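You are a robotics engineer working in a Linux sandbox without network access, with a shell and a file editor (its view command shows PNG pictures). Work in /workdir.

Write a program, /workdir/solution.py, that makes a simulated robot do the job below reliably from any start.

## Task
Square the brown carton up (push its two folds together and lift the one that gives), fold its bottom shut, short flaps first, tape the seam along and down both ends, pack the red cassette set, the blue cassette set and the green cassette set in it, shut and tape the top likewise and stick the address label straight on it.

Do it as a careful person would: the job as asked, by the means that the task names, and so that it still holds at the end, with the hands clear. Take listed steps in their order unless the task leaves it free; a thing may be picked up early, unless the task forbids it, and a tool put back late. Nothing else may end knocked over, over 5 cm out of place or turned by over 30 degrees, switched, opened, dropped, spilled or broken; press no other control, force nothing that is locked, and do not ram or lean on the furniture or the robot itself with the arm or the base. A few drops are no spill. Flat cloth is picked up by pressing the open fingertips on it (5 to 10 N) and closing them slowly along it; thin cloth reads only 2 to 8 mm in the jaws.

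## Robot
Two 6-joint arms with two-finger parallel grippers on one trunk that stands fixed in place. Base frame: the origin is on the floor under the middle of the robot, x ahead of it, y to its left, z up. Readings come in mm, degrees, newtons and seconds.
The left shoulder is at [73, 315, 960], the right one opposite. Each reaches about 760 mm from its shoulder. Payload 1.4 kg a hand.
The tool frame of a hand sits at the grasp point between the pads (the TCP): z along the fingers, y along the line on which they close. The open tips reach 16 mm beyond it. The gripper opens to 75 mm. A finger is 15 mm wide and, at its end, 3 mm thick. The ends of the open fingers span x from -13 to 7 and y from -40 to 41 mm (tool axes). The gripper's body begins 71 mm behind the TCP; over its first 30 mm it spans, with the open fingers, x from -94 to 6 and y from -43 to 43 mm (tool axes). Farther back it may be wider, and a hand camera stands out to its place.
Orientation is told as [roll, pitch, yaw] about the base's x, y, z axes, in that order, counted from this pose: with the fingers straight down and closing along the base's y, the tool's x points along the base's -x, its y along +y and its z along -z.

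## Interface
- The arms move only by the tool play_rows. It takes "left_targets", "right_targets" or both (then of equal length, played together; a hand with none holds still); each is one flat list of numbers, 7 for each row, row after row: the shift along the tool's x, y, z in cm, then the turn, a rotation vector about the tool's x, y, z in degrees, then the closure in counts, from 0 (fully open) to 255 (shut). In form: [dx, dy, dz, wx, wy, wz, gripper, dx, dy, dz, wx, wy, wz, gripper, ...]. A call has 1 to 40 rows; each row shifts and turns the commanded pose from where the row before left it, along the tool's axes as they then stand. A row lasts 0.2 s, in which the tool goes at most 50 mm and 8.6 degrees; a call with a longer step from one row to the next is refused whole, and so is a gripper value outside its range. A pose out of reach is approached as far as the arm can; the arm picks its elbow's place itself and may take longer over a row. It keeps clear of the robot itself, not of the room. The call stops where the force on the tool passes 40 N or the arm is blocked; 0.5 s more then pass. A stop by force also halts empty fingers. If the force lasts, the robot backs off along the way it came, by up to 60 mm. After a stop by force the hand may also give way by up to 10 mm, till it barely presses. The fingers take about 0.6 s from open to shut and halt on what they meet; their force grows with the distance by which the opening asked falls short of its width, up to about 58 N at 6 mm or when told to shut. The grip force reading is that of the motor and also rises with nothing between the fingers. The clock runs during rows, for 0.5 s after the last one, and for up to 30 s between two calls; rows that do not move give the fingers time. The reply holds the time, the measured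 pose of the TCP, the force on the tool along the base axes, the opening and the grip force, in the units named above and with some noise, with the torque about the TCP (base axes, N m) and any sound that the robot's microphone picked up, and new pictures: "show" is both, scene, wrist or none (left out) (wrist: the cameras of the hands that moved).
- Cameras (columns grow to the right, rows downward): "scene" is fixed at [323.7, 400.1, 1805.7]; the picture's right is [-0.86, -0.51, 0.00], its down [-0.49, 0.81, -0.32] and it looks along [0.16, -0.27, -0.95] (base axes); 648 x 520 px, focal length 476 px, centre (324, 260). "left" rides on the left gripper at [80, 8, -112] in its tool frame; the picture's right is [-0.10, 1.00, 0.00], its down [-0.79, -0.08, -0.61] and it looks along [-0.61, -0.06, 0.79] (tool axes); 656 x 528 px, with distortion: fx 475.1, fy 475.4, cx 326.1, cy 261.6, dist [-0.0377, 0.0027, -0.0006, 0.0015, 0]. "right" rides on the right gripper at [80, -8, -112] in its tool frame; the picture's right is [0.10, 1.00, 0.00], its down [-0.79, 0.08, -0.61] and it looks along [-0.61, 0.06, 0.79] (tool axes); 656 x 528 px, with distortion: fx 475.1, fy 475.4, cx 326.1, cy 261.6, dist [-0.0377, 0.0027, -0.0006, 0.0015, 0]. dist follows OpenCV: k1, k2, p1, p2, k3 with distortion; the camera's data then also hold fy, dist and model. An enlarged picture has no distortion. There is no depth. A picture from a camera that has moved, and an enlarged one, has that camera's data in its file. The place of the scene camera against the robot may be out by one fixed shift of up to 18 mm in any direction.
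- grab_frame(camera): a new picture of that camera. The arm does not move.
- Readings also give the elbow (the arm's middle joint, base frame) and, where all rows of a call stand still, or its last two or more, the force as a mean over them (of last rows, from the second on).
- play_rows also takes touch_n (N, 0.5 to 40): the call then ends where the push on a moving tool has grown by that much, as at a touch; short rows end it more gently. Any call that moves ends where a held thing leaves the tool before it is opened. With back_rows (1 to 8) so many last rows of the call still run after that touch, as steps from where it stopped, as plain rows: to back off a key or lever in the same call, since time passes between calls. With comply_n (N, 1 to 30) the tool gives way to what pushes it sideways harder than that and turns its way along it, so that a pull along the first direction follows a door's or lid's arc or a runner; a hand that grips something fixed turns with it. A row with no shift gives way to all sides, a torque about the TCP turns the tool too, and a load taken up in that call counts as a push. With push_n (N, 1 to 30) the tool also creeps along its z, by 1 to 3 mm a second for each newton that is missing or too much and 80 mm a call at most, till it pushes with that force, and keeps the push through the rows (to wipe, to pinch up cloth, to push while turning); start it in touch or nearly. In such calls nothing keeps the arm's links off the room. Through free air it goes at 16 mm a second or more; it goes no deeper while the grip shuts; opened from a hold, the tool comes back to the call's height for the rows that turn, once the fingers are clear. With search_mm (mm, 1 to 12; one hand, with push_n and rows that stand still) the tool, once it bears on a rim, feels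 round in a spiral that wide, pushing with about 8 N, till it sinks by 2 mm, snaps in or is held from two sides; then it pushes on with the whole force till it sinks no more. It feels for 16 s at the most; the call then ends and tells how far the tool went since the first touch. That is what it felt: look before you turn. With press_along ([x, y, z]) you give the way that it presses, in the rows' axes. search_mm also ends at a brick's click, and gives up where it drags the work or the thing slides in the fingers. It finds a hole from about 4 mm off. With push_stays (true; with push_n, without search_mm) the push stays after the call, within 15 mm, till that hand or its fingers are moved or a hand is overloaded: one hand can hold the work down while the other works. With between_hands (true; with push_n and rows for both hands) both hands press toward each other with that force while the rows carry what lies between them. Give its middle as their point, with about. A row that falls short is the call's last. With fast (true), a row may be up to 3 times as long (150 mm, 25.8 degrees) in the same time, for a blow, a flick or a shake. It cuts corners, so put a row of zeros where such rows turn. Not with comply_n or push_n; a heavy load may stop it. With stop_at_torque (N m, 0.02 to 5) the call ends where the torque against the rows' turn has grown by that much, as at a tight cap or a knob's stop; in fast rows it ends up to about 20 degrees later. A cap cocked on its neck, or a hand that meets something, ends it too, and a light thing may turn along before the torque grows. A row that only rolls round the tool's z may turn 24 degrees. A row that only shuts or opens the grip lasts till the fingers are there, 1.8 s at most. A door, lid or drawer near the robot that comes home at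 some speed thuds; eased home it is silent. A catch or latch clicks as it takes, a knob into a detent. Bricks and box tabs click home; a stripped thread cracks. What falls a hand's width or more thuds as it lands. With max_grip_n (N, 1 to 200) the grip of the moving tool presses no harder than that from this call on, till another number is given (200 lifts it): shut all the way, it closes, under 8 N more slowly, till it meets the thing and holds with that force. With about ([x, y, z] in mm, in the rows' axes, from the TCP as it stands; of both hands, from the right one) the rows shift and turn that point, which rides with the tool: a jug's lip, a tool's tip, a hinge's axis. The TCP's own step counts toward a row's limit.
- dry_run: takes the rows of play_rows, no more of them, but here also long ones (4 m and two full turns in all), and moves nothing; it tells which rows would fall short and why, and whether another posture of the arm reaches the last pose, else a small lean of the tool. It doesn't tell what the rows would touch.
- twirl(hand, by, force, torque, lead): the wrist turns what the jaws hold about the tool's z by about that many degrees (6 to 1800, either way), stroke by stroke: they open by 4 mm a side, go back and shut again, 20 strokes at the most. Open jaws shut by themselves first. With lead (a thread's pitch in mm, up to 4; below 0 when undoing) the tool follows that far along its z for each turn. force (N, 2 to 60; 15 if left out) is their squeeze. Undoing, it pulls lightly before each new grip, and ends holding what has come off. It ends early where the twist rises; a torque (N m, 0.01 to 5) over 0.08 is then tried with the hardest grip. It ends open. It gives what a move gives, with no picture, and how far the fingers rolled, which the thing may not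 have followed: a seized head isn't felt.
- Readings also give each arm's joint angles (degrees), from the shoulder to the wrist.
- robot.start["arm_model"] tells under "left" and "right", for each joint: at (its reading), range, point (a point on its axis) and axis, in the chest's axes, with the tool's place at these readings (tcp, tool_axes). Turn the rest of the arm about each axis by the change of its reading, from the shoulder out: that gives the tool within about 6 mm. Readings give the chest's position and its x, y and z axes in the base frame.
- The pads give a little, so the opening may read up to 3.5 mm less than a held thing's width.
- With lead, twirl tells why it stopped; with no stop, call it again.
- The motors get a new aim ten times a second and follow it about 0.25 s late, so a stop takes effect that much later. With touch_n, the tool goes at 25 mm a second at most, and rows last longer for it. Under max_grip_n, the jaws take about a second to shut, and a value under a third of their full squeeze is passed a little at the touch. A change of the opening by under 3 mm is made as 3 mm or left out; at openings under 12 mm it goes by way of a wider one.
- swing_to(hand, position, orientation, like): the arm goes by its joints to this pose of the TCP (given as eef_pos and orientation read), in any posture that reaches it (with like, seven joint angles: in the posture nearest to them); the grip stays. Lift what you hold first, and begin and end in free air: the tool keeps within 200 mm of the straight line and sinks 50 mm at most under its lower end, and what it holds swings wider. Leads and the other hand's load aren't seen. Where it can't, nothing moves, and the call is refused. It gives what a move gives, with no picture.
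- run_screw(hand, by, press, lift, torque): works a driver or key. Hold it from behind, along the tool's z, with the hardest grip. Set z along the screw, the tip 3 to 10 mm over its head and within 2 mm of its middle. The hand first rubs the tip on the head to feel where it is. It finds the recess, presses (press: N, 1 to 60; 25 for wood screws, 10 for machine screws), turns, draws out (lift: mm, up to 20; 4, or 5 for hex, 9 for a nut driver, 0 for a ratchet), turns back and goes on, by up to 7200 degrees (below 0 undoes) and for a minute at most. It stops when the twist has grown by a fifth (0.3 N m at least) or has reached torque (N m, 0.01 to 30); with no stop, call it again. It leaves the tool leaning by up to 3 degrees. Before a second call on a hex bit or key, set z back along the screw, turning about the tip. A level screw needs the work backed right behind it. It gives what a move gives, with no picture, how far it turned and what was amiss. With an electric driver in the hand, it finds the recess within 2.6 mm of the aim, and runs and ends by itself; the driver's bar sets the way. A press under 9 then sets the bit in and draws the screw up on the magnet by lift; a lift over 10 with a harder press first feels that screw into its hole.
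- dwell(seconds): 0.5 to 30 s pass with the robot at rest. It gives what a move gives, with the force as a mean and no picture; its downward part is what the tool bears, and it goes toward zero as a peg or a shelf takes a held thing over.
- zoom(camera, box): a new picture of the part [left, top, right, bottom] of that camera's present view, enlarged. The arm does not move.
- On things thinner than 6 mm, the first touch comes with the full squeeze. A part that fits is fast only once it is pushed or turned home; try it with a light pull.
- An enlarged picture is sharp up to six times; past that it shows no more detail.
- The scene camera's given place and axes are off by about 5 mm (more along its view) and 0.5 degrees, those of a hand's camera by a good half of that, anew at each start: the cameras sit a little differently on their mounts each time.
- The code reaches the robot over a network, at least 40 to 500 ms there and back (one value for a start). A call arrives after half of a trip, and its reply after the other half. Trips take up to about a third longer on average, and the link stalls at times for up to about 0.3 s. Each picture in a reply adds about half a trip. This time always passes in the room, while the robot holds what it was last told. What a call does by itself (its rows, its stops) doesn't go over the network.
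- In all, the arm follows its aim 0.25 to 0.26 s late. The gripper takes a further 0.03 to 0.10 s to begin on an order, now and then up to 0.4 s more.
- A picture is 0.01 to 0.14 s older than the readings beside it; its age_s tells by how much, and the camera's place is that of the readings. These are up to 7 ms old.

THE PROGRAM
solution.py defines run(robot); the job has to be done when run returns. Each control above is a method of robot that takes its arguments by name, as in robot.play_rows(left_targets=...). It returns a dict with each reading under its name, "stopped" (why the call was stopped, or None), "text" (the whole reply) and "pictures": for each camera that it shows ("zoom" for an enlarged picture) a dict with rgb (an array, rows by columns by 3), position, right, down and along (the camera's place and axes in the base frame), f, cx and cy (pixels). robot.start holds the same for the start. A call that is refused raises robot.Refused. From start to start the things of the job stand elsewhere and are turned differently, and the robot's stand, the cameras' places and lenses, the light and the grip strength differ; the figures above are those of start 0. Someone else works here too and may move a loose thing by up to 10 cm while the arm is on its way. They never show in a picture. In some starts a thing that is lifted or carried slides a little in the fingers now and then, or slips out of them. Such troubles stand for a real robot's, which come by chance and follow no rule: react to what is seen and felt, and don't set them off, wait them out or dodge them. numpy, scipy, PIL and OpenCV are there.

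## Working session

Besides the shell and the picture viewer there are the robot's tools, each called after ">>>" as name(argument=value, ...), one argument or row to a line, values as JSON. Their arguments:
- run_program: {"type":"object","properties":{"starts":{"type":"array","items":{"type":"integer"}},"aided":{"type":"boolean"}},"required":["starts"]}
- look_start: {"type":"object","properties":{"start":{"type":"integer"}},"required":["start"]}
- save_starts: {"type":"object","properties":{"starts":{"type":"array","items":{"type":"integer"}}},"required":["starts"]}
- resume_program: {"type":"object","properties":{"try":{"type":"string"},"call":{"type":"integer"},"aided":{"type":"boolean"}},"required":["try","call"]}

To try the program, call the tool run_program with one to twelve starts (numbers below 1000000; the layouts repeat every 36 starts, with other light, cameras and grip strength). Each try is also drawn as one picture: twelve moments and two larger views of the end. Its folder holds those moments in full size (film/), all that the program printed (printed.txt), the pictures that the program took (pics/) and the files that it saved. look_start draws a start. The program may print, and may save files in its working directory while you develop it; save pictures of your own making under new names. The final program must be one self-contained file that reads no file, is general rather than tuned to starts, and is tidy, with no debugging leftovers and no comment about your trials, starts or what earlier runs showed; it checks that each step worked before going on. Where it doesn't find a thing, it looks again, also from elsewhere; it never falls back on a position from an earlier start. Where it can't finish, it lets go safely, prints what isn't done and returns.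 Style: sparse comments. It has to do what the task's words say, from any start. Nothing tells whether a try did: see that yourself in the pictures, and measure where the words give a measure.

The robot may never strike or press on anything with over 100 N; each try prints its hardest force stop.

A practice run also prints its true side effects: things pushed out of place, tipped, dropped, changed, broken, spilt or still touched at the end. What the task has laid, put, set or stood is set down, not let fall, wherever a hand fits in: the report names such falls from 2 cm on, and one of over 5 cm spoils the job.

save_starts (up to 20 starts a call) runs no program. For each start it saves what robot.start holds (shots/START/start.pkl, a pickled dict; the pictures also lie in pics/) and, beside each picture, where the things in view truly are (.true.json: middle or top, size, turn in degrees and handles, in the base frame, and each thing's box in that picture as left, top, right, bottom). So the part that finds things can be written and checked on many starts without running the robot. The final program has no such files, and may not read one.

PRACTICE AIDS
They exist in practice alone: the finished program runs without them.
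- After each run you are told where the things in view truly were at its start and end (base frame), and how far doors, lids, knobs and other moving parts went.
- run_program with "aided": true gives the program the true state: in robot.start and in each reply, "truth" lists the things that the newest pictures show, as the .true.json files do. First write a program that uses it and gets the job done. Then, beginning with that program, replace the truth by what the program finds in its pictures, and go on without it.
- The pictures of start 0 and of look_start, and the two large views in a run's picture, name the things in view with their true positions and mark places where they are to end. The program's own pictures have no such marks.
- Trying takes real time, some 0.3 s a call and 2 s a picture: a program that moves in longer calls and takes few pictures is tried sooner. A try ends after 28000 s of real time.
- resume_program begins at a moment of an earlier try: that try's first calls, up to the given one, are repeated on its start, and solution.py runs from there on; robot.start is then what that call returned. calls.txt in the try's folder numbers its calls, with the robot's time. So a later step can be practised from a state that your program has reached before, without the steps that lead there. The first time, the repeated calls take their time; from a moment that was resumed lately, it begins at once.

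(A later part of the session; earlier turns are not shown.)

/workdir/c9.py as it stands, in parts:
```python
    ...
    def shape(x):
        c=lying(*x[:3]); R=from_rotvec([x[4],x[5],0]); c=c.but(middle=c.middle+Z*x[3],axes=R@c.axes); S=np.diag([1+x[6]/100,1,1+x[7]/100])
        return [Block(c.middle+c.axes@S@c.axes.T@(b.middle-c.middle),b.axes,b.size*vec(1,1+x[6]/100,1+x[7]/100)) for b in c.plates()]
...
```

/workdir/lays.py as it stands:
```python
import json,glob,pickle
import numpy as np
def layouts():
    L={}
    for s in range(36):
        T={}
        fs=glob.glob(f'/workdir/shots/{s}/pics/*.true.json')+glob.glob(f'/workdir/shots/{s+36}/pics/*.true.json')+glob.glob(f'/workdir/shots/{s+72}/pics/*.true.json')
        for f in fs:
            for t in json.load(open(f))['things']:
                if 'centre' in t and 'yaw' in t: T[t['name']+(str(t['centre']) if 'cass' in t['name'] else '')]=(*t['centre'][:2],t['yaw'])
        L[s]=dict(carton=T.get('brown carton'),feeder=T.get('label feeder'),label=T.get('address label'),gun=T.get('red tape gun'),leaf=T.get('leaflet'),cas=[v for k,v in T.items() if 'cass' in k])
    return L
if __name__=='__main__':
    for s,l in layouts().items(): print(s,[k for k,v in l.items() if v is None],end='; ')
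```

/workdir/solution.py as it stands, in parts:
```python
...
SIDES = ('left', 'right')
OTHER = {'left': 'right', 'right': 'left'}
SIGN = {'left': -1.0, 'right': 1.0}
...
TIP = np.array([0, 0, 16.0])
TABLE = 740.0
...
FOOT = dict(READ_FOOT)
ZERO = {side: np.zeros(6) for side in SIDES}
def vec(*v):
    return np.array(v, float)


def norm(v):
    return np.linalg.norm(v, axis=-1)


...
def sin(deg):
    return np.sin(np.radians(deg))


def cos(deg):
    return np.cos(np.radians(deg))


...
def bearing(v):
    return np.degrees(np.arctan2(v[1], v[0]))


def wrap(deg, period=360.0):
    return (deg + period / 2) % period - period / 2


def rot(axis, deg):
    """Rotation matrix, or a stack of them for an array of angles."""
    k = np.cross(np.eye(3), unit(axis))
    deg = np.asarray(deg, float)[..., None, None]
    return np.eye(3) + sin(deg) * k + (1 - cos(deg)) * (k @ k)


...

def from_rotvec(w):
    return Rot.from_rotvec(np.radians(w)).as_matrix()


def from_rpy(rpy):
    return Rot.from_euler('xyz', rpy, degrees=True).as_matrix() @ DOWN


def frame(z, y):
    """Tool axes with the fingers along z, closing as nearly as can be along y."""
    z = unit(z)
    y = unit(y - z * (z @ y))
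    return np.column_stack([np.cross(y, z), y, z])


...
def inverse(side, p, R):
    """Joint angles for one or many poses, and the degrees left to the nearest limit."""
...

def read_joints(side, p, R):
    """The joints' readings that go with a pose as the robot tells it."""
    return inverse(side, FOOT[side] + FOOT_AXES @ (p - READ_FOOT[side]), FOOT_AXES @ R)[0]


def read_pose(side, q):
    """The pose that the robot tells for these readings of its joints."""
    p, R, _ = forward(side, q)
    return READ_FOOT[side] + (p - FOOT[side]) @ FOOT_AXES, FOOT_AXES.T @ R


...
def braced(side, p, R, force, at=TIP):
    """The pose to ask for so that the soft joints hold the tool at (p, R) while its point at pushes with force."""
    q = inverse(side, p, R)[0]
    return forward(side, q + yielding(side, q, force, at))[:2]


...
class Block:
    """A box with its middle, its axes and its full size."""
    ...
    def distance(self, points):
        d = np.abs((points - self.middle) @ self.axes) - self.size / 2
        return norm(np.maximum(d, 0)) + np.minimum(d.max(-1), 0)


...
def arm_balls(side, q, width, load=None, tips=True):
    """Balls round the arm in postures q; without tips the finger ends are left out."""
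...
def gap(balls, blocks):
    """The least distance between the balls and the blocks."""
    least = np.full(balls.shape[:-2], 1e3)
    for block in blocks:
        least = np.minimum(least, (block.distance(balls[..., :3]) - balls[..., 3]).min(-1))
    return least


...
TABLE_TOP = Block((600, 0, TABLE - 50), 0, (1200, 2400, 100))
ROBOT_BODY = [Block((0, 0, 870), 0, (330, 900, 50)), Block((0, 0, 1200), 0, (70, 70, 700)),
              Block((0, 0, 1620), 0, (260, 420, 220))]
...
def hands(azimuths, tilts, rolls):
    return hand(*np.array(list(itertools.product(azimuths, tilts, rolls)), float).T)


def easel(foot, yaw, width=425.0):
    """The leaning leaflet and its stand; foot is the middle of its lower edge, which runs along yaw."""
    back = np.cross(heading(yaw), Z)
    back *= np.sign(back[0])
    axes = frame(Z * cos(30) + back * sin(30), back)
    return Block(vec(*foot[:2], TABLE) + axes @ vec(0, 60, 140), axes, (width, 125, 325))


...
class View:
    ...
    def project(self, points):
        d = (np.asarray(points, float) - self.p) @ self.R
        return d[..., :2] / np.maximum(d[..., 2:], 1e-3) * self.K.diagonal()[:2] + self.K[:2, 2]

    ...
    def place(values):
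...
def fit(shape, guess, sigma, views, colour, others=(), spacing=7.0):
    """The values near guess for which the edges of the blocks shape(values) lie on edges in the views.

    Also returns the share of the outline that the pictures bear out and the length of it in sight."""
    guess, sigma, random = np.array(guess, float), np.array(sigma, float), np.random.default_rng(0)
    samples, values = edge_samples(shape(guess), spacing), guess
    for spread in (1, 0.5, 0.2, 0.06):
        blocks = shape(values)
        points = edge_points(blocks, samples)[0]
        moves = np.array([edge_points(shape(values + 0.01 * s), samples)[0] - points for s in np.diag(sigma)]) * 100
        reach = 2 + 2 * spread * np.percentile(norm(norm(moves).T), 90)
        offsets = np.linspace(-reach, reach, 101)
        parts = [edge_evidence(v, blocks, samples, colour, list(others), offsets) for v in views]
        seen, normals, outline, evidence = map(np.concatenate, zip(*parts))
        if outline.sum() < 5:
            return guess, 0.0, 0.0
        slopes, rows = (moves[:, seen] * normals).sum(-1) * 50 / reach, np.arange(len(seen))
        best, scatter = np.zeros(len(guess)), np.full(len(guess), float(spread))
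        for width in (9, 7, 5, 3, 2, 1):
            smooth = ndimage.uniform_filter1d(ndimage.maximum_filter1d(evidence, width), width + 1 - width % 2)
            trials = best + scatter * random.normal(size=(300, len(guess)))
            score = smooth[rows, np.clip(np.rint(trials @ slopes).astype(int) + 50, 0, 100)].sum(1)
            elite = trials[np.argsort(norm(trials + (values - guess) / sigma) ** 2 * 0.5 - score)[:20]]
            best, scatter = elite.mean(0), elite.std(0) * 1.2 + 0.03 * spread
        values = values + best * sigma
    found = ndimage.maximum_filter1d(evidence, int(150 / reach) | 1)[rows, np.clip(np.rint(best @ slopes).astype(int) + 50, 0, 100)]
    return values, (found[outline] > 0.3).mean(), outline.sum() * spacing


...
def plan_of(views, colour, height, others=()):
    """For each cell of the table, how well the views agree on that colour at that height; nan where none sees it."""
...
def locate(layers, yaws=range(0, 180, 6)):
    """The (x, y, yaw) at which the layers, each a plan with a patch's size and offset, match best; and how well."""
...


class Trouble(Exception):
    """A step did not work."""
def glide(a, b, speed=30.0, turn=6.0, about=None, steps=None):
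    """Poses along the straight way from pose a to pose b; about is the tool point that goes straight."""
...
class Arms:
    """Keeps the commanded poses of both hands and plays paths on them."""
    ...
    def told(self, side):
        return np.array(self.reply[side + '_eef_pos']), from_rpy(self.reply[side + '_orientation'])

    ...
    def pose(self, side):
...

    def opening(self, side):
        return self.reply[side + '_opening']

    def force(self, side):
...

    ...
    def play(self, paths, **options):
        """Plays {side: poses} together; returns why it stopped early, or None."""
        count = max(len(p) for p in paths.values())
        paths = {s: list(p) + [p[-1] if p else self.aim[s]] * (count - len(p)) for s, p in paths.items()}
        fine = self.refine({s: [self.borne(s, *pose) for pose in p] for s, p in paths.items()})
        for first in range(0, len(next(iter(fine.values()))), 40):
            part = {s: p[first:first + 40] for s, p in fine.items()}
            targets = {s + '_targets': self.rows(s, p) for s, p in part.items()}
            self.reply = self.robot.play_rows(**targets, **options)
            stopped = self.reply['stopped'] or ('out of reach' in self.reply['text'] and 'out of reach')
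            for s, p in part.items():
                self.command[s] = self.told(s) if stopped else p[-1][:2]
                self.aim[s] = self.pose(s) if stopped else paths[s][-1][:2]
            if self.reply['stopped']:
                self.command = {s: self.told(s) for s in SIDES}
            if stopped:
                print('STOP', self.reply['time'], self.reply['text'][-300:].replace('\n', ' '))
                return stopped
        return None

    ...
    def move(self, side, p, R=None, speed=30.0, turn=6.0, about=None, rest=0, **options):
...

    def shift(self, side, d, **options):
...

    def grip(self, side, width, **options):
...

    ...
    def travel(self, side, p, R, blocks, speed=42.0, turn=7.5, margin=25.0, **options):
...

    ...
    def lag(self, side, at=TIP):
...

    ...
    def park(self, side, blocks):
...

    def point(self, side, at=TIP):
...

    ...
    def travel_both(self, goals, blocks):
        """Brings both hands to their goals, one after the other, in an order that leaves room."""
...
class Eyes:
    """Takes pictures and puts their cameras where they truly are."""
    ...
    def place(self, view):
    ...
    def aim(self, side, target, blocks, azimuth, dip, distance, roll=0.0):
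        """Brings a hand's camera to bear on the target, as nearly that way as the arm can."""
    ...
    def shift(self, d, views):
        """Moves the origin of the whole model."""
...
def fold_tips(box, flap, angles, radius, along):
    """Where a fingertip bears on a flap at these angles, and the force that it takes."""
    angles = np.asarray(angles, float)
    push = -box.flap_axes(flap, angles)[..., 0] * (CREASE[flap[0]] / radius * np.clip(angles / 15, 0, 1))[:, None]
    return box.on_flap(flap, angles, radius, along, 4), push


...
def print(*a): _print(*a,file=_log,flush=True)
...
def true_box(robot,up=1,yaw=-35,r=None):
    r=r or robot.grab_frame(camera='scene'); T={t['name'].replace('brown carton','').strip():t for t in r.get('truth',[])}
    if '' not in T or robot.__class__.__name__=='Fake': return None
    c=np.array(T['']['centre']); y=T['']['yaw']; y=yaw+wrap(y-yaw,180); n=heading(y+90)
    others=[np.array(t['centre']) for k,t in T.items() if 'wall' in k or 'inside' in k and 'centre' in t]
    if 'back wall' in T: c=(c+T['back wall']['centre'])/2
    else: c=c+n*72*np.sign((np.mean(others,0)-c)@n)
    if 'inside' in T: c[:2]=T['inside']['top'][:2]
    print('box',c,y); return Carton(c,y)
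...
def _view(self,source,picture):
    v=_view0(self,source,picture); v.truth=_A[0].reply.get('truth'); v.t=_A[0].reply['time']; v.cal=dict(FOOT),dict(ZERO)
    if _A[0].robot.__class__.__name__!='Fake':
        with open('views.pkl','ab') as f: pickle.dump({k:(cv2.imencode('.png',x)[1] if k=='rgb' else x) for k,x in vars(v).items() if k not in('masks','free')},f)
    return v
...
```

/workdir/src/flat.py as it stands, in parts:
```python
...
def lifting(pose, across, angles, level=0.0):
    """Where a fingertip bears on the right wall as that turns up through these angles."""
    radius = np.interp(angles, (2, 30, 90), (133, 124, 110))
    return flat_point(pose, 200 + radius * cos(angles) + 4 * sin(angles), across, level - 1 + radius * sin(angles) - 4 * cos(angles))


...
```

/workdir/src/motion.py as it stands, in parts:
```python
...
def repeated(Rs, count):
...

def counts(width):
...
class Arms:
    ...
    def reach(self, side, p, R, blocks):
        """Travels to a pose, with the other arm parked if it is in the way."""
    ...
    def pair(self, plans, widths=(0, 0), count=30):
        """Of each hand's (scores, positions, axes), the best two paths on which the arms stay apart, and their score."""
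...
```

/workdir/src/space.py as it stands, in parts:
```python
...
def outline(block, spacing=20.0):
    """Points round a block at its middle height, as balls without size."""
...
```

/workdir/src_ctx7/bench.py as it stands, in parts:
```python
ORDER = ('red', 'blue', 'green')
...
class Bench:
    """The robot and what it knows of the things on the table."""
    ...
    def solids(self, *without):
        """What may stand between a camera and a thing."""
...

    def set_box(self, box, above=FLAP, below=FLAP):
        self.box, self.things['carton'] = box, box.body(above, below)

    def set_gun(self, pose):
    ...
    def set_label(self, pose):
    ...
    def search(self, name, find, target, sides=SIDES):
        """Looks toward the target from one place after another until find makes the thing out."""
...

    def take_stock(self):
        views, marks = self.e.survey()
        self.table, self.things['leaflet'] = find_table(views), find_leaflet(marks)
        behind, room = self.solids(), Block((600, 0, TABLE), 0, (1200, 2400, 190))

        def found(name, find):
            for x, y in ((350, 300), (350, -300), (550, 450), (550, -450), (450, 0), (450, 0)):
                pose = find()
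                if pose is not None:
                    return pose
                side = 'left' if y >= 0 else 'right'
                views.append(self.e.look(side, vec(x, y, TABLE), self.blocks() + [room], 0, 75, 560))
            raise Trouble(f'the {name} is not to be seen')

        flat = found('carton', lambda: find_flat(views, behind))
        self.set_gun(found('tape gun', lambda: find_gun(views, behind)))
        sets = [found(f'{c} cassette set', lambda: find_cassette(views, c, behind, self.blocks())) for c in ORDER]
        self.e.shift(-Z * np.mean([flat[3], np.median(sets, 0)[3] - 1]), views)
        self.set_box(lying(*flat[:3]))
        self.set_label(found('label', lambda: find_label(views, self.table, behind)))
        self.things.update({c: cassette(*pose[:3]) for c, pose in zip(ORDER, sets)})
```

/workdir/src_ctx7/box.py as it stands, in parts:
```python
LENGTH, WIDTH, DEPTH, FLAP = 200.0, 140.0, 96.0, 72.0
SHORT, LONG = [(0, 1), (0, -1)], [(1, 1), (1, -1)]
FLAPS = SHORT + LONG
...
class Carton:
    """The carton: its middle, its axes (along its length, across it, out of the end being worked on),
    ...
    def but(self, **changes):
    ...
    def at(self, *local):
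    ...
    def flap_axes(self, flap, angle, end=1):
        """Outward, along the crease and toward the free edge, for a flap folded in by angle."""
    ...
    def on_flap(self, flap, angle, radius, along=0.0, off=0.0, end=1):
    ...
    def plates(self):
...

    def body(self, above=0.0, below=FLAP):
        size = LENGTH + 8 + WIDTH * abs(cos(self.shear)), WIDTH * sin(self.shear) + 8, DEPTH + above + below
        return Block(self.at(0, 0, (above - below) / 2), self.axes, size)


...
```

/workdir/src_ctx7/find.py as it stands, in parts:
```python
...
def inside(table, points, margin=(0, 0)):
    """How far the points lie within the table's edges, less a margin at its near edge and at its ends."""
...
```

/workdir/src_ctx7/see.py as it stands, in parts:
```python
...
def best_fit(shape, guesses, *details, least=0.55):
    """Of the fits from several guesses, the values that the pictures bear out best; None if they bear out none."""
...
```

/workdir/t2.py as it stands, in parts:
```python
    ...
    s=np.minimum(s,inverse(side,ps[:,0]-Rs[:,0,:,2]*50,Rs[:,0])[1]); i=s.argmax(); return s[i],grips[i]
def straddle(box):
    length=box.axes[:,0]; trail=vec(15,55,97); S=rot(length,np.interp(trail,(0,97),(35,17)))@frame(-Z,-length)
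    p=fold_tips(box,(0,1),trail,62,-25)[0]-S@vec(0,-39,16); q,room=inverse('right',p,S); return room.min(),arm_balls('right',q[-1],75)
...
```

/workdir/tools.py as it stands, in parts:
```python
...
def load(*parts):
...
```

```bash
cd /workdir; python3 - <<'E'
s=open('src/box.py').read()
s=s.replace('''    def body(self, above=0.0, below=FLAP):
        size =''','''    def body(self, flaps=True):
        """A block round the carton, with or without the flaps of the end being worked on."""
        above, below = (FLAP * max(cos(f.min()), 0.03) for f in (self.folds if flaps else vec(90), self.under))
        size =''')
open('src/box.py','w').write(s)
s=open('src/bench.py').read()
s=s.replace('''    def set_box(self, box, above=FLAP, below=FLAP):
        self.box, self.things['carton'] = box, box.body(above, below)''','''    def set_box(self, box):
        self.box, self.things['carton'] = box, box.body()''')
s=s.replace('''    def take_stock(self):''','''    def find_box(self, views, loose):
        """The opened carton; loose tells how far its place, its turn, its shear and its flaps may be out."""
        box, body, others = self.box, self.things['carton'], self.solids('carton')
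        model = lambda k: box.but(middle=vec(*k[:2], box.middle[2]), axes=rot(Z, k[2]) @ box.axes, shear=k[3], folds=k[4:])
        fitted = lambda places: best_fit(lambda k: model(k).plates(), [(*p, box.shear, *box.folds) for p in places],
                                         np.repeat(loose, (2, 1, 1, 4)), views, 'card', others, 10, least=0.62)
        values = fitted([(*box.middle[:2], 0)])
        if values is None:
            level, top = np.flatnonzero(np.abs(body.axes[2]) < 0.5), 2 * (body.middle[2] - TABLE)
            places = locate([(plan_of(views, 'card', share * top, others), body.size[level]) for share in (0.1, 0.4, 0.7)], count=2)
            values = fitted([(*(p + box.middle - body.middle)[:2], wrap(p[2] - bearing(body.axes[:, level[0]]), 180)) for p in places])
        return None if values is None else model(values)

    def see_box(self, loose=(6, 3, 0.5, 3), sides=SIDES):
        self.set_box(self.search('carton', lambda views: self.find_box(views, loose), self.box.middle, sides))
        spy(self, 'seen')
        return self.box

    def take_stock(self):''')
open('src/bench.py','w').write(s)
E
cat > src/erect.py <<'E'
def approach(ps, Rs, backs=(60, 30, 0)):
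    """The poses by which the hand comes in along its fingers to the first pose of each path."""
    return ps[:, :1] - np.outer(backs, (1, 1, 1)) * Rs[:, :1, :, 2], repeated(Rs[:, 0], len(backs))


def best_path(plan):
    return [x[np.argmax(plan[0])] for x in plan]


def standing_plan(a, box, spot, blocks):
    """Score, path and hand for pinching the lying carton's upper bottom flap, turning it up and taking it over spot."""
    flap, t, options = (1, 1), np.linspace(0, 1, 25), []
    pitch, on = np.minimum(90, 144 * t), np.clip(1.5 * t - 0.4, 0, 1)
    middles = box.middle + np.outer(on, spot.middle - box.middle)
    middles[:, 2] = TABLE + 74 * cos(pitch) + 120 * sin(pitch) + np.minimum(25, 100 * t)
    along, lean, roll = np.array(list(itertools.product((-50, -25, 0, 25, 50), range(-50, 51, 10), (90, -90))), float).T
    for side, bend in itertools.product(SIDES, (25, 35)):
        swing = wrap(bearing(spot.axes[:, 0]) - bearing(box.axes[:, 0]) + 90 + 90 * SIGN[side])
        track = [box.but(middle=m, axes=R) for m, R in zip(middles, rot(Z, swing * on) @ rot(box.axes[:, 0], -pitch) @ box.axes)]
        bends = np.minimum(0, pitch - bend)
        ps = np.stack([c.on_flap(flap, angle, 44, along) for c, angle in zip(track, bends)], 1)
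        Rs = np.array([c.flap_axes(flap, angle) for c, angle in zip(track, bends)]) @ (rot(X, 180 + lean) @ rot(Z, roll))[:, None]
        score = np.minimum(a.score(side, ps[:, ::3], Rs[:, ::3], 10, blocks, other=False),
                           a.score(side, *approach(ps, Rs), 75, blocks + [box.flap(f) for f in FLAPS if f != flap], other=False) + 3)
        options.append((*best_path((np.minimum(score, 10) - np.abs(along) / 25 - bend / 10 + 2.5, ps, Rs)), side))
    return max(options, key=lambda option: option[0])


def stand_up(b):
    """Stands the tube on its top flaps at the work spot."""
    a, box = b.a, b.box
    score, ps, Rs, side = standing_plan(a, box, b.spot, b.blocks('carton'))
    note('stand', score, side, ps[0], Rs[0][:, 2])
    a.park(OTHER[side], b.blocks())
    a.closure[side] = 0
    a.travel(side, ps[0] - Rs[0][:, 2] * 70, Rs[0], b.blocks())
    a.move(side, ps[0], Rs[0], speed=15)
    a.grip(side, 0, max_grip_n=30)
    spy(b, 'pinched')
    a.play({side: [pose for i in range(len(ps) - 1) for pose in glide((ps[i], Rs[i]), (ps[i + 1], Rs[i + 1]))]})
    spy(b, 'turned')
    a.shift(side, -Z * 27, speed=4)
    spy(b, 'lowered')
    a.grip(side, 40)
    a.shift(side, -Rs[-1][:, 2] * 60)
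    b.set_box(b.spot.but(shear=box.shear - 4))
    b.see_box((12, 6, 7, 6))


def squaring_plan(a, box, goal, far, blocks):
    """Both hands on the long flaps: they take the tube to the goal and shear it to far and back to square."""
    track = [box] + [box.but(middle=p, axes=R) for p, R in glide((box.middle, box.axes), (goal.middle, goal.axes), 15, 4)]
    if far:
        track += [track[-1].but(shear=angle) for angle in (*np.linspace(box.shear, far, 13)[1:], *np.linspace(far, 90, 11))]
    along, lean, roll = np.array(list(itertools.product((-50, -25, 0, 25, 50), range(-50, 51, 10), (90, -90))), float).T
    plans = {}
    for side, flap in zip(SIDES, LONG):
        bends = np.r_[box.folds[FLAPS.index(flap)], np.zeros(len(track) - 1)]
        ps = np.stack([c.on_flap(flap, angle, 46, along) for c, angle in zip(track, bends)], 1)
        Rs = np.array([c.flap_axes(flap, angle) for c, angle in zip(track, bends)]) @ (rot(X, 180 + lean) @ rot(Z, roll))[:, None]
        score = np.minimum(a.score(side, ps[:, ::3], Rs[:, ::3], 10, blocks, other=False),
                           a.score(side, *approach(ps, Rs), 50, blocks + [box.flap(f) for f in SHORT], other=False))
        plans[side] = score - np.abs(along) / 50, ps, Rs
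    return a.pair(plans, (10, 10))


def square(b):
    """Works the standing tube's creases until it stays square, at the work spot."""
    a, over = b.a, {1: 140.0, -1: 46.0}
    for _ in range(5):
        box = b.box
        way = 1 if box.shear < 90 else -1
        off = abs(box.shear - 90) > 3.2
        if not off and at_spot(b):
            return
        score, plans = squaring_plan(a, box, b.spot, over[way] if off else None, b.blocks('carton'))
        note('square', score, box.shear, over[way])
        a.closure = dict.fromkeys(SIDES, counts(50))
        a.travel_both({s: (ps[0] - Rs[0][:, 2] * 65, Rs[0]) for s, (ps, Rs) in plans.items()}, b.blocks())
        a.play({s: glide(a.aim[s], (ps[0], Rs[0]), 15) + [(ps[0], Rs[0], 255)] for s, (ps, Rs) in plans.items()}, max_grip_n=30)
        a.play({s: list(zip(ps, Rs)) for s, (ps, Rs) in plans.items()})
        a.play({s: [(ps[-1], Rs[-1], counts(36))] + glide(a.aim[s], (ps[-1] - Rs[-1][:, 2] * 65, Rs[-1]), 15) for s, (ps, Rs) in plans.items()})
        b.set_box(b.spot.but(shear=90 if off else box.shear))
        over[way] += off * np.clip(90 - b.see_box((6, 4, 6, 4)).shear, -10, 10)
    if abs(b.box.shear - 90) > 8:
        raise Trouble('the carton does not stay square')


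def at_spot(b):
    return norm((b.box.middle - b.spot.middle)[:2]) < 14 and b.box.axes[:, 0] @ b.spot.axes[:, 0] > cos(6)
E
cp src/shut.py src/shut_old.py; cat > src/shut.py <<'E'
CREASE = 160.0, 330.0
FAR, NEAR, FIRST, SECOND = FLAPS
POKES = hands(range(-180, 180, 20), (15, 30, 42, 55), range(-180, 180, 30))
FAR_FINGER = vec(0, -39, 16)


def poke(box, flap, angles, radius, along):
    """Where a fingertip bears on a flap at these angles, and the force that it takes."""
    angles = np.asarray(angles, float)
    push = -box.flap_axes(flap, angles)[..., 0] * (CREASE[flap[0]] / radius * np.clip(angles / 15, 0, 1))[:, None]
    return box.on_flap(flap, angles, radius, along, 4), push


def tip_path(side, tips, forces, Rs, at=TIP):
    return [braced(side, t - R @ at, R, f, at) for t, f, R in zip(tips, forces, np.broadcast_to(Rs, (len(tips), 3, 3)))]


def tip_plan(a, side, tips, Rs, blocks, touched, width=0, at=TIP, other=False):
    Rs = repeated(Rs, len(tips)) if Rs.ndim == 3 else Rs
    ps = tips - Rs @ at
    return a.score(side, ps, Rs, width, blocks, touched, other), ps, Rs


def pinch_plan(a, side, box, flap, angles, alongs, leans, blocks, other=False):
    """The best way to pinch a flap and turn it through these angles: score, positions and axes."""
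    along, radius, lean, roll = np.array(list(itertools.product(alongs, (42, 50), leans, (90, -90))), float).T[..., None]
    ps = box.on_flap(flap, angles, radius, along)
    Rs = box.flap_axes(flap, angles) @ rot(X, 180 - lean) @ rot(Z, roll)
    around = blocks + [box.flap(f) for f in FLAPS if f != flap]
    score = np.minimum(a.score(side, ps[:, ::2], Rs[:, ::2], 6, around, [box.body(False)], other),
                       a.score(side, *approach(ps, Rs), 36, around + [box.body(False)], other=other))
    return best_path((score, ps, Rs))


def parts(b):
    """The things on the table, with the carton as its body and its four flaps."""
    return b.blocks('carton') + [b.box.body(False)] + [b.box.flap(f) for f in FLAPS]


def pinch(b, side, p, R):
    b.a.closure[side] = counts(36)
    b.a.reach(side, p - R[:, 2] * 60, R, parts(b))
    b.a.move(side, p, R, speed=15)
    b.a.grip(side, 0, max_grip_n=30)


def unpinch(a, side, p, R):
    a.move(side, p, R, speed=8)
    a.grip(side, 22)
    a.shift(side, -R[:, 2] * 60, speed=15)


def bearing_down(side, ps, Rs):
    return [braced(side, p, R, -Z * 2, np.zeros(3)) for p, R in zip(ps, Rs)]


def creasing_plan(a, box, flap, blocks):
    angles = np.linspace(box.folds[FLAPS.index(flap)], 64, 13)
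    return max(((*pinch_plan(a, s, box, flap, angles, range(-45, 46, 15), range(-30, 31, 15), blocks), s) for s in SIDES), key=lambda plan: plan[0])


def crease(b, flap):
    """Pinches a short flap and bends it in, so that it stays leaning."""
    score, ps, Rs, side = creasing_plan(b.a, b.box, flap, b.blocks('carton'))
    note('crease', flap, side, score, (ps[0] - b.box.middle) @ b.box.axes, Rs[0].T @ b.box.axes)
    b.a.park(OTHER[side], b.blocks())
    pinch(b, side, ps[0], Rs[0])
    path = bearing_down(side, ps, Rs)
    b.a.play({side: path + path[-1:] * 5})
    spy(b, 'creased')
    unpinch(b.a, side, ps[6], Rs[6])
    b.set_box(b.box.but(folds=np.where([f == flap for f in FLAPS], 31, b.box.folds)))
    b.see_box((5, 3, 2, 6))


def straddle_plan(a, box, blocks):
    """The left fingertip leads the near short flap down, the open right hand follows on the far one and spans both."""
    lead = vec(12, 22, 30, 38, 45, 50, 55, 60, 65, 70, 80, 90, 100, 100, 100, 100)
    trail = vec(12, 22, 30, 38, 44, 48, 51, 54, 56, 58, 60, 62, 65, 76, 87, 97)
    spread = rot(box.axes[:, 0], np.interp(trail, (0, 97), (35, 17))) @ frame(-Z, -box.axes[:, 0])
    left, right = poke(box, NEAR, lead, 42, 28), poke(box, FAR, trail, 62, -25)
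    around = blocks + [box.flap(f) for f in LONG]
    plans = {'left': tip_plan(a, 'left', left[0][::3], POKES, around, [box.flap(NEAR, lead[::3]), box.body(False)]),
             'right': tip_plan(a, 'right', right[0][::3], spread[None, ::3], around, [], 75, FAR_FINGER)}
    score, plans = a.pair(plans, (0, 75), 200)
    return score, {'left': tip_path('left', *left, plans['left'][1][0]), 'right': tip_path('right', *right, spread, FAR_FINGER)}


def first_plan(a, box, blocks, other=False):
    angles = np.linspace(box.folds[2], 72, 13)
    return pinch_plan(a, 'left', box.but(folds=(95, 95, *box.folds[2:])), FIRST, angles, (75, 82, 88), (60, 70, 80), blocks, other)


def fold_in(b):
    """Pushes both short flaps flat, traps them under one long flap and folds the other in."""
    a, box, blocks = b.a, b.box, b.blocks('carton')
    length, across = box.axes.T[:2]
    score, paths = straddle_plan(a, box, blocks)
    note('straddle', score, paths['left'][0][1].T @ box.axes)
    a.closure = {'left': 255, 'right': 0}
    a.travel_both({s: path[0] for s, path in paths.items()}, parts(b))
    a.play(paths)
    spy(b, 'straddled')
    a.shift('left', Z * 25 - length * 10, speed=8)
    b.set_box(box.but(folds=(97, 97, *box.folds[2:])))
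    score, ps, Rs = first_plan(a, box, blocks)
    note('first', score, (ps[0] - box.middle) @ box.axes, Rs[0].T @ box.axes)
    pinch(b, 'left', ps[0], Rs[0])
    path = bearing_down('left', ps, Rs)
    a.play({'left': path[:9]})
    spy(b, 'first')
    a.shift('right', Z * 25 - across * 3, speed=8)
    a.shift('right', Z * 75 - across * 15)
    a.play({'left': path[9:] + path[-1:] * 5 + path[:8:-1]})
    spy(b, 'first')
    b.set_box(box.but(folds=(90, 90, 55, box.folds[3])))
    angles = vec(-18, -8, 0, 7, 15, 22, 30, 40, 50, 60, 70, 80, 92) + min(0, box.folds[3]) * np.linspace(1, 0, 13)
    tips, forces = poke(box, SECOND, angles, 60, -62)
    leans = hands(bearing(across) + vec(0, 15, 30), (30, 42), (0,))
    score, _, axes = best_path(tip_plan(a, 'right', tips, leans, blocks, [box.flap(SECOND, angles), box.body(False)], other=True))
    note('second', score, axes[0].T @ box.axes)
    pushing = tip_path('right', tips, forces, axes)
    a.closure['right'] = 255
    a.travel('right', *pushing[0], parts(b))
    a.play({'right': pushing[:9], 'left': [braced('left', ps[9], Rs[9], -Z * 2 - f * (1, 1, 0), np.zeros(3)) for f in forces[:9]]})
    spy(b, 'second')
    a.move('left', *path[9])
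    unpinch(a, 'left', ps[6], Rs[6])
    a.play({'right': pushing[9:] + pushing[-1:] * 3})
    spy(b, 'second')
    a.play({'right': list(zip(tips - axes @ TIP, axes))[:5:-1]})
    a.shift('right', Z * 40 - across * 20)
    b.set_box(box.but(folds=(86, 86, 37, 47)))
    b.see_box((6, 4, 1, 6))


def shut(b):
    for flap in SHORT:
        crease(b, flap)
    fold_in(b)
E
cp src/tape.py src/tape_old.py; cat > src/tape.py <<'E'
ROLLER = vec(141, -51.5, 0)
GUN_BALLS = np.array([(0, 0, z, 13) for z in (-16, 0, 16)] + [(x, 31.5, 0, 15) for x in (-175, -225, -255, -282)]
                     + [(-106 + 28 * cos(t), 60 + 28 * sin(t), 0, 30) for t in range(0, 360, 45)]
                     + [(-25, 20, 0, 28), (-50, 30, 0, 28), (-145, 70, -20, 12)])
# The tool's pose in the gun's frame, which has its origin in the roller, x toward the nose and y toward the roll.
GUN_GRIP = vec(-178, 31.5, 0), frame(vec(sin(18), 0, -cos(18)), -Y)
# The roller's way: along the carton, over its top, the handle's tilt, and the push along the carton and up.
DOWN_FAR = [(135, 40, 80, 0, 0), (130, -60, 80, 0, 0)]
UP_FAR = [(116, -60, 80, -5, 0), (116, -40, 80, -5, 1.3), (116, -20, 80, -5, 1.3), (116, -4, 80, -5, 1.3)]
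OVER_FAR = [(119, -2, 80, 0, 0), (117, 16, 78, 0, 0), (98, 17, 75, 0, 0), (98, 12, 75, 0, -6), (72, 12, 72, -1.5, -6)]
ALONG = [(x, 12, tilt, -1.5, -6) for x, tilt in ((50, 62), (20, 55), (-10, 50), (-40, 45), (-70, 40), (-100, 35))]
OVER_NEAR = [(-102, 16, 35, 0, 0), (-121, 15, 35, 0, 0), (-121, -18, 32, 0, 0), (-116, -18, 32, 5, 0)]
DOWN_NEAR = [(-116, -38, 30, 5, -1.3), (-116, -58, 30, 5, -1.3)]
CUT = [(-120, -60, 30, 0, 0), (-120, -60, 50, 0, 0), (-140, -30, 50, 0, 0), (-140, 60, 55, 0, 0)]


def gun_pose(box, along, height, tilt):
    """The gun upright over the seam with its handle raised by tilt."""
    length = box.axes[:, 0]
    return box.at(along, 0, DEPTH / 2 + 1.5 + height), np.column_stack([length, Z, np.cross(length, Z)]) @ rot(Z, -tilt)


def holding(pose, grip):
    return pose[0] + pose[1] @ grip[0], pose[1] @ grip[1]


def gun_load(grip):
    return np.column_stack([(GUN_BALLS[:, :3] - grip[0]) @ grip[1], GUN_BALLS[:, 3]])


def taping_score(a, box, blocks):
    way = DOWN_FAR + OVER_FAR[3:] + ALONG[1::2] + OVER_NEAR[2:3] + DOWN_NEAR[1:] + CUT[1:]
    ps, Rs = map(np.array, zip(*(holding(gun_pose(box, *k[:3]), GUN_GRIP) for k in way)))
    return a.score('right', ps[None], Rs[None], 22, blocks, [box.body(False)], False, gun_load(GUN_GRIP))[0]
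E
cat > src/main.py <<'E'
def choose_spot(b):
    """Where the standing carton is best folded, taped and packed."""
    a, blocks = b.a, b.blocks('carton', *ORDER)
    places = sorted(itertools.product(range(400, 561, 20), range(-100, 161, 20), range(-60, -14, 5)),
                    key=lambda p: norm(vec(p[0] - 480, p[1] + 20, (p[2] + 37) * 4)))
    best = -np.inf, None
    for x, y, yaw in places:
        high = Carton((x, y, TABLE + 119), yaw)
        low, rim = Carton((x, y, TABLE + 50), yaw, under=[90] * 4), outline(high.body())
        score = min(inside(b.table, rim).min() - 10, gap(rim - vec(0, 0, 80, 0), blocks[1:]) - 45, 8)
        for plan, box in itertools.product((taping_score, lambda *k: first_plan(*k)[0]), (low, high)):
            score = min(score, plan(a, box, blocks)) if score > best[0] else score
        best = max(best, (score, high), key=lambda option: option[0])
        if score >= 8:
            break
    note('spot', best[0], best[1].middle, bearing(best[1].axes[:, 0]))
    b.spot = best[1]


STEPS = [('find the things', Bench.take_stock), ('find room to work', choose_spot), ('open the carton', open_carton), ('stand it up', stand_up),
         ('square it', square), ('fold the bottom shut', shut)]
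E
cat > src/dbg.py <<'E'
np.set_printoptions(precision=1,suppress=True,linewidth=200)
import pickle,copy,time,traceback
_log=open('log.txt','w')
def fmt(x):
    if isinstance(x,(float,np.floating)): return '%.1f'%x
    if isinstance(x,np.ndarray): return np.array2string(x,precision=2 if np.abs(x).max(initial=0)<1.01 else 1,suppress_small=True).replace('\n','')
    if isinstance(x,(list,tuple)): return '('+' '.join(map(fmt,x))+')'
    if isinstance(x,dict): return ' '.join(f'{k}={fmt(v)}' for k,v in x.items())
    return str(x)
def note(*a): print(*map(fmt,a),file=_log,flush=True)
FAKE=False; _B=[None]; _T=[None]
class Tap:
    def __init__(s,r,n=0): s.r,s.n,s.truth,s.last=r,n,[],None; _T[0]=s
    def __getattr__(s,n):
        f=getattr(s.r,n)
        if n in('start','Refused'): return f
        def g(**k):
            s.n+=1; r=f(**k)
            if r.get('pictures'): s.truth=r.get('truth',[])
            h=[l for l in r.get('text','').split('\n') if l.startswith('heard')]
            if h: note('   call',s.n,*h)
            return r
        return g
def ang(T):
    d={t['name'].replace('brown carton ',''):t['now'] for t in T if 'now' in t}
    w=[v if k[0] in 'lr' else 180-v for k,v in d.items() if 'wall' in k]
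    f=' '.join(k[0].upper()+k.split()[1][0]+':%d'%round(v) for k,v in sorted(d.items(),key=lambda kv:kv[0].split()[1]+kv[0]) if 'flap' in k and abs(v)>=1)
    c={t['name'][13:]:t for t in T if t['name'].startswith('brown carton')}
    mid=[np.add(c[p]['centre'],c[q]['centre'])/2 for p,q in(('','back wall'),('left wall','right wall')) if p in c and q in c]
    return 'W',w[0] if w else None,f,mid[:1] or [t['centre'] for k,t in c.items() if k==''],[(t['yaw'],t['tilt']) for k,t in c.items() if k=='']
def spy(b,tag=''):
    a=b.a
    if FAKE: return
    if tag=='seen': note('  seen',b.box.middle,bearing(b.box.axes[:,0]),b.box.shear,b.box.folds,'|',*ang(_T[0].truth)); return
    if SPY: a.robot.zoom(camera='scene',box=_box(b,b.box.middle,520))
    note('  #%d'%_T[0].n,tag,*(ang(_T[0].truth) if SPY else ()),*[(s[0],a.lag(s).round().astype(int).tolist(),a.force(s).round().astype(int).tolist(),a.opening(s)) for s in SIDES])
def _box(b,middle,size):
    w=b.e.whole; full=vec(*w.rgb.shape[1::-1]); half=full/2*np.clip(size*w.K[0,0]/norm(middle-w.p)/full[1],1/6,.99); c=np.clip(w.project(middle),half,full-half)
    return [int(v) for v in(*(c-half),*(c+half))]
def thing(name): return [t for t in _T[0].truth if t['name']==name]
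_view0=Eyes.view
def _view(self,source,picture):
    v=_view0(self,source,picture); v.truth=_T[0].truth; v.t=self.a.reply['time']; v.n=_T[0].n; v.cal=dict(FOOT),dict(ZERO),copy.deepcopy(self.error),dict(self.white)
    if not FAKE:
        with open('views.pkl','ab') as f: pickle.dump({k:(cv2.imencode('.jpg',x,[1,97])[1] if k=='rgb' else x) for k,x in vars(v).items() if k not in('masks','free')},f)
    return v
Eyes.view=_view
def enc(x):
    if isinstance(x,(Block,Carton,View)): return ('@',type(x).__name__,{k:v for k,v in vars(x).items() if k not in('masks','free','truth','cal')})
    if isinstance(x,dict): return {k:enc(v) for k,v in x.items()}
    return x
def dec(x):
    if isinstance(x,tuple) and len(x)==3 and isinstance(x[0],str) and x[0]=='@':
        o=object.__new__(globals()[x[1]]); vars(o).update(x[2]); return o
    if isinstance(x,dict): return {k:dec(v) for k,v in x.items()}
    return x
def save(b,name):
    if FAKE: return
    st=dict(b={k:v for k,v in vars(b).items() if k not in('a','e')},a={k:v for k,v in vars(b.a).items() if k not in('robot','reply')},
            e={k:v for k,v in vars(b.e).items() if k not in('a','robot')},FOOT=dict(FOOT),ZERO=dict(ZERO),reply={k:v for k,v in b.a.reply.items() if k!='pictures'},call=_T[0].n)
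    pickle.dump(enc(st),open(f'ck_{name}.pkl','wb')); note('== checkpoint',name,'call',_T[0].n,'t',b.a.reply['time'],'cpu',time.process_time())
def resumed(robot,path):
    st=dec(pickle.load(open(path,'rb'))); FOOT.update(st['FOOT']); ZERO.update(st['ZERO'])
    if FAKE: robot.put(st['reply'])
    b=object.__new__(Bench); b.a=object.__new__(Arms); b.e=object.__new__(Eyes)
    vars(b).update(st['b']); vars(b.a).update(st['a']); vars(b.e).update(st['e'])
    b.a.robot=b.e.robot=Tap(robot,st['call']); b.a.reply=st['reply']; b.e.a=b.a; b.e.place(b.e.whole)
    return b
def run(robot):
    b=_B[0]=resumed(robot,FROM) if FROM else Bench(Tap(robot))
    try:
        for i,(name,step) in enumerate(STEPS):
            if FIRST_STEP<=i<=LAST_STEP:
                note('>>',i,name); step(b); save(b,i)
        if 'extra' in globals(): extra(b); save(b,'x')
    except Exception:
        note(traceback.format_exc()[-900:])
        if FAKE: raise
E
cat > mk3.sh <<'E'
#!/bin/bash
# mk3.sh LAST_STEP [RUN CKPT [extra part]] : dev build; prints the call to resume from
cd /workdir; P="kin space cam calib box see find motion eyes bench carry flat erect shut tape turn pack label main dbg"
for p in $P; do touch src/$p.py; done
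if [ -n "$2" ] && [ "$2" != - ]; then f=$(ls -d /workdir/runs/$2*| head -1)/ck_$3.pkl; n=${FIRST:-$(( ${3//[!0-9]/} + 1 ))}; python3 -c "import pickle;print('resume','$f',pickle.load(open('$f','rb'))['call'])"; echo "FROM,FIRST_STEP,LAST_STEP,SPY='$f',$n,$1,${SPY:-1}" > src/cfg.py
else echo "FROM,FIRST_STEP,LAST_STEP,SPY=None,0,$1,${SPY:-1}" > src/cfg.py; fi
./mk.sh $P cfg $4
E
chmod +x mk3.sh
cat > fake.py <<'E'
# kinematic dry run of solution.py: fake.py START... (perception = truth)
import os,sys,pickle,copy,inspect,time
import numpy as np
from lays import layouts
L=layouts(); os.makedirs('/tmp/fk',exist_ok=True); os.chdir('/tmp/fk')
def one(st):
    g={}; exec(compile(open('/workdir/solution.py').read(),'/workdir/solution.py','exec'),g); g['FAKE']=True; g['_log']=open(f'/tmp/fk/{st}.txt','w')
    to_rpy=lambda R: g['Rot'].from_matrix(R@g['DOWN']).as_euler('xyz',degrees=True); vec=g['vec']; note=g['note']
    class Fake:
        class Refused(Exception): pass
        def __init__(s):
            s.r=pickle.load(open(f'/workdir/shots/{st}/start.pkl','rb')); s.pics=s.r['pictures']; s.r['stopped']=None; s.P={}; s.rows=0
            for k in g['SIDES']: s.set(k,*g['read_pose'](k,np.array([-40,-5,88,75,90,0.])))
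            s.start=s.r
        def put(s,r):
            s.r={**r,'pictures':s.pics}
            for k in g['SIDES']: s.set(k,np.array(r[k+'_eef_pos']),g['from_rpy'](r[k+'_orientation']))
        def set(s,k,p,R): s.P[k]=(p,R); s.r={**s.r,k+'_eef_pos':list(p),k+'_orientation':list(to_rpy(R))}
        def play_rows(s,**kw):
            names=' '.join(f.function for f in inspect.stack(0)[:9])
            for k in g['SIDES']:
                rows=kw.get(k+'_targets')
                if not rows: continue
                p,R=s.P[k]; worst=(99,)
                for i,r in enumerate(np.reshape(rows,(-1,7))):
                    if np.linalg.norm(r[:3])>5 or np.linalg.norm(r[3:6])>8.6: note('!!LONG',k,i,r)
                    p=p+R@r[:3]*10; R=R@g['from_rotvec'](r[3:6]); q=g['read_joints'](k,p,R); room=np.minimum(q-g['LIMITS'][:,0],g['LIMITS'][:,1]-q).min()
                    room=min(room,np.linalg.norm(g['read_pose'](k,q)[0]-p)*-1+50*(np.linalg.norm(g['read_pose'](k,q)[0]-p)<.5))
                    if room<worst[0]: worst=(room,i,p.round(),q.round())
                if worst[0]<1.5: note('!!REACH',names[16:70],k,worst)
                s.set(k,p,R); w=75*(1-r[6]/255)
                if abs(w-s.r.get('w'+k,-9))>1: s.r[k+'_opening']=max(w,36 if 'cassette' in names else 22 if 'gun' in names else 1.5)
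                s.r['w'+k]=w
            s.r={**s.r,'time':s.r['time']+.5+.2*len(rows or kw['left_targets'])/7}
            return s.r
        def zoom(s,**k): return {**s.r,'pictures':{'zoom':s.pics['scene']}}
        def __getattr__(s,n): return lambda **k: s.r
    def feel(s,side,way,far,step=5,at=g['TIP']):
        s.shift(side,way*far*.5); return s.point(side,at)
    g['Arms'].feel=feel
    g['fit']=lambda shape,guess,*a,**k:(np.array(guess,float),1.,500.)
    g['Eyes'].view=lambda s,src,pic:g['View'](s.a.robot.start['pictures']['scene'],src)
    g['Eyes'].place=lambda s,v:v
    def stock(b):
        l=L[st%36]; f=l['feeder']; lab=l['label'] or (*(vec(*f[:2])-26*g['heading'](f[2]+90)[:2]),f[2])
        b.table=(f[0]-105 if f else 250,600,-790)
        lf=l['leaf'] or (b.table[0]+570,0,-90); b.things['leaflet']=g['easel']((lf[0]-96,lf[1]),lf[2],470)
        b.set_gun(vec(*(l['gun'] or (f[0]+175,f[1]-40,-90)))); b.set_box(g['lying'](*l['carton'])); b.set_label(vec(*lab))
        cs=l['cas']+[(420,560,0),(330,560,0)]
        b.things.update({c:g['cassette'](*p) for c,p in zip(g['ORDER'],cs)})
    g['STEPS'][0]=('stock',stock)
    g['find_gun']=lambda *a:g['_B'][0].gun; g['find_label']=lambda *a:g['_B'][0].label
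    t=time.time(); r=Fake()
    try: g['run'](r); end='ok'
    except Exception as e: end=repr(e)
    txt=open(f'/tmp/fk/{st}.txt').read()
    if len(sys.argv)==2: print(txt[-5000:])
    print(st,end,'%.0fs cpu %.0fs sim'%(time.time()-t,r.r['time']),txt.count('!!'),'!!')
if __name__=='__main__':
    S=[int(x) for x in sys.argv[1:]] or range(36)
    if len(S)>1:
        import multiprocessing as mp
        with mp.Pool(2) as p: p.map(one,S,1)
    else: one(S[0])
E
./mk3.sh 5; OMP_NUM_THREADS=1 python3 fake.py 13
```

```text
>> 0 stock
>> 1 find room to work
spot 6.5 [ 520. -100.  859.] -30.0
>> 2 open the carton
bring [487.  71. -88.] [487.  71. -88.] 3 (blue)
pick blue 0 [ 0.  0. 26.] [ 0.  0. -1.] 15.0 15.0
bring [487.  71. -88.] [487.  71. -88.] 3 ()
open 7.0 -25.0 [-0.15  0.69 -0.71] [ 0.2   0.61 -0.77] [ 0.37  0.01 -0.93]
moved? [0. 0. 0.] 1.0 500.0
levels left=-1.0 right=-1.0
at ledge [  -0.  -112.     6.5]
on ledge [  -0. -112.   -1.]
under [332. -25.  -0.] [  -1.5 -130.5  -18.4]
opened [487.  71. -88.  82.]
>> 3 stand it up
stand 10.0 left [399.9  48.5 903.9] [ 0.61 -0.75 -0.27]
>> 4 square it
square 14.5 78.0 140.0
>> 5 fold the bottom shut
crease (0 1) right -5.9 [102. -45.  94.] [[ 0.   -0.87 -0.5 ] [-1.   -0.   -0.  ] [ 0.    0.5  -0.87]]
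')
Trouble: the right arm cannot get to its place

During handling of the above exception, another exception occurred:

Traceback (most recent call last):
  File "/workdir/solution.py", line 1857, in run
    note('>>',i,name); step(b); save(b,i)
                       ~~~~^^^
  File "/workdir/solution.py", line 1715, in shut
    crease(b, flap)
    ~~~~~~^^^^^^^^^
  File "/workdir/solution.py", line 1643, in crease
    pinch(b, side, ps[0], Rs[0])
    ~~~~~^^^^^^^^^^^^^^^^^^^^^^^
  File "/workdir/solution.py", line 1618, in pinch
    b.a.reach(side, p - R[:, 2] * 60, R, parts(b))
    ~~~~~~~~~^^^^^^^^^^^^^^^^^^^^^^^^^^^^^^^^^^^^^
  File "/workdir/solution.py", line 900, in reach
    path = self.travel_path(side, p, R, blocks)
  File "/workdir/solution.py", line 880, in travel_path
    raise Trouble(f'the {side} arm cannot get to its place')
Trouble: the right arm cannot get to its place


13 Trouble('the right arm cannot get to its place') 13s cpu 115s sim 0 !!
```

```bash
cd /workdir; cat > an.py <<'E'
import pickle,numpy as np,itertools
src=open('/workdir/solution.py').read().replace("open('log.txt','w')","__import__('sys').stdout")
exec(compile(src,'/workdir/solution.py','exec'),globals())
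class R0: start=pickle.load(open('/workdir/shots/13/start.pkl','rb'))
a=Arms(R0); B=[TABLE_TOP,easel((658,-1),-98,470),Block((325,-416,777),-71,(122,144,76)),Block((538,-452,769),-99,(307,125,58))]
def why(side,ps,Rs,blocks,width=10,load=None,touched=()):
    q,room=inverse(side,ps,Rs); b=arm_balls(side,q,width,load)
    for i in range(len(ps)):
        d=np.array([k.distance(b[i,:,:3])-b[i,:,3] for k in list(blocks)+ROBOT_BODY]); d[len(blocks):,:4]=99; k,j=np.unravel_index(d.argmin(),d.shape)
        print('  ',side[0],i,ps[i].round().astype(int).tolist(),'q',q[i].round().astype(int).tolist(),'room',int(room[i]),'gap',int(d.min()),'block',k,'ball',j,'touched',int(gap(arm_balls(side,q[i],width,tips=False),touched)))
E
cat > a1.py <<'E'
from an import *
for z,u in((859,0),(790,90)):
  box=Carton((478,-33,z),-37,under=[u]*4)
  way = DOWN_FAR + OVER_FAR[3:] + ALONG[1::2] + OVER_NEAR[2:3] + DOWN_NEAR[1:] + CUT[1:]
  ps, Rs = map(np.array, zip(*(holding(gun_pose(box, *k[:3]), GUN_GRIP) for k in way)))
  why('right',ps,Rs,B,22,gun_load(GUN_GRIP),[box.body(False)])
  print(first_plan(a,box,B)[0],straddle_plan(a,box,B)[0])
box=Carton((478,-33,859),-37)
for flap in SHORT:
  for side in SIDES:
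    print(flap,side,[round(float(pinch_plan(a,side,box,flap,np.linspace(0,far,7),range(-60,61,10),range(-60,61,10),B)[0]),1) for far in(30,40,50,60,70)])
E
python3 a1.py
```

```text
   r 0 [586, -114, 1129] q [11, 22, 72, 18, 53, -24] room 33 gap 99 block 4 ball 0 touched 171
   r 1 [582, -111, 1029] q [11, 22, 96, -5, 53, -24] room 51 gap 74 block 1 ball 61 touched 87
   r 2 [544, -83, 1101] q [17, 12, 93, 6, 60, -26] room 58 gap 99 block 4 ball 0 touched 142
   r 3 [515, -61, 1100] q [22, 7, 99, 3, 66, -27] room 63 gap 99 block 4 ball 0 touched 141
   r 4 [433, 1, 1084] q [42, -3, 117, -9, 89, -36] room 58 gap 99 block 4 ball 0 touched 133
   r 5 [363, 53, 1069] q [59, -2, 123, -17, 109, -42] room 52 gap 99 block 4 ball 0 touched 124
   r 6 [296, 104, 1048] q [75, 5, 123, -25, 126, -48] room 51 gap 50 block 5 ball 8 touched 137
   r 7 [274, 121, 1012] q [80, 13, 125, -34, 131, -50] room 46 gap 31 block 5 ball 8 touched 132
   r 8 [275, 120, 967] q [80, 20, 129, -47, 132, -52] room 41 gap 31 block 5 ball 8 touched 114
   r 9 [310, 94, 1005] q [70, 6, 128, -28, 117, -34] room 46 gap 72 block 5 ball 8 touched 99
   r 10 [294, 106, 1035] q [73, 4, 123, -20, 121, -33] room 52 gap 59 block 5 ball 8 touched 129
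   r 11 [305, 97, 1132] q [69, -2, 104, 4, 116, -28] room 62 gap 72 block 5 ball 8 touched 195
6.463146149829373 5.823094568932316
   r 0 [586, -114, 1060] q [11, 21, 89, 3, 53, -24] room 50 gap 86 block 1 ball 61 touched 171
   r 1 [582, -111, 960] q [11, 27, 105, -19, 53, -24] room 51 gap 26 block 0 ball 53 touched 87
   r 2 [544, -83, 1032] q [17, 14, 106, -10, 60, -26] room 58 gap 98 block 0 ball 53 touched 142
   r 3 [515, -61, 1031] q [22, 10, 112, -13, 66, -27] room 62 gap 98 block 0 ball 53 touched 141
   r 4 [433, 1, 1015] q [42, 2, 128, -26, 89, -36] room 46 gap 98 block 0 ball 53 touched 133
   r 5 [363, 53, 1000] q [59, 5, 133, -34, 109, -42] room 41 gap 98 block 0 ball 53 touched 124
   r 6 [296, 104, 979] q [75, 14, 131, -42, 126, -48] room 44 gap 50 block 5 ball 8 touched 137
   r 7 [274, 121, 943] q [80, 23, 131, -51, 131, -50] room 37 gap 31 block 5 ball 8 touched 132
   r 8 [275, 120, 898] q [80, 33, 132, -62, 132, -52] room 25 gap 3 block 4 ball 17 touched 114
   r 9 [310, 94, 936] q [70, 16, 135, -46, 118, -34] room 39 gap 26 block 0 ball 53 touched 99
   r 10 [294, 106, 966] q [73, 12, 131, -37, 121, -32] room 43 gap 54 block 4 ball 32 touched 129
   r 11 [305, 97, 1063] q [70, 0, 118, -12, 116, -28] room 56 gap 72 block 5 ball 8 touched 195
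0.5591262952427769 5.823094568932307
(0, 1) left [-75.2, -75.2, -75.2, -75.2, -75.2]
(0, 1) right [15.0, 15.0, 8.2, -1.7, -2.7]
(0, -1) left [-35.6, -42.5, -48.9, -55.1, -61.3]
(0, -1) right [15.0, 15.0, 9.3, -0.9, -1.5]
```

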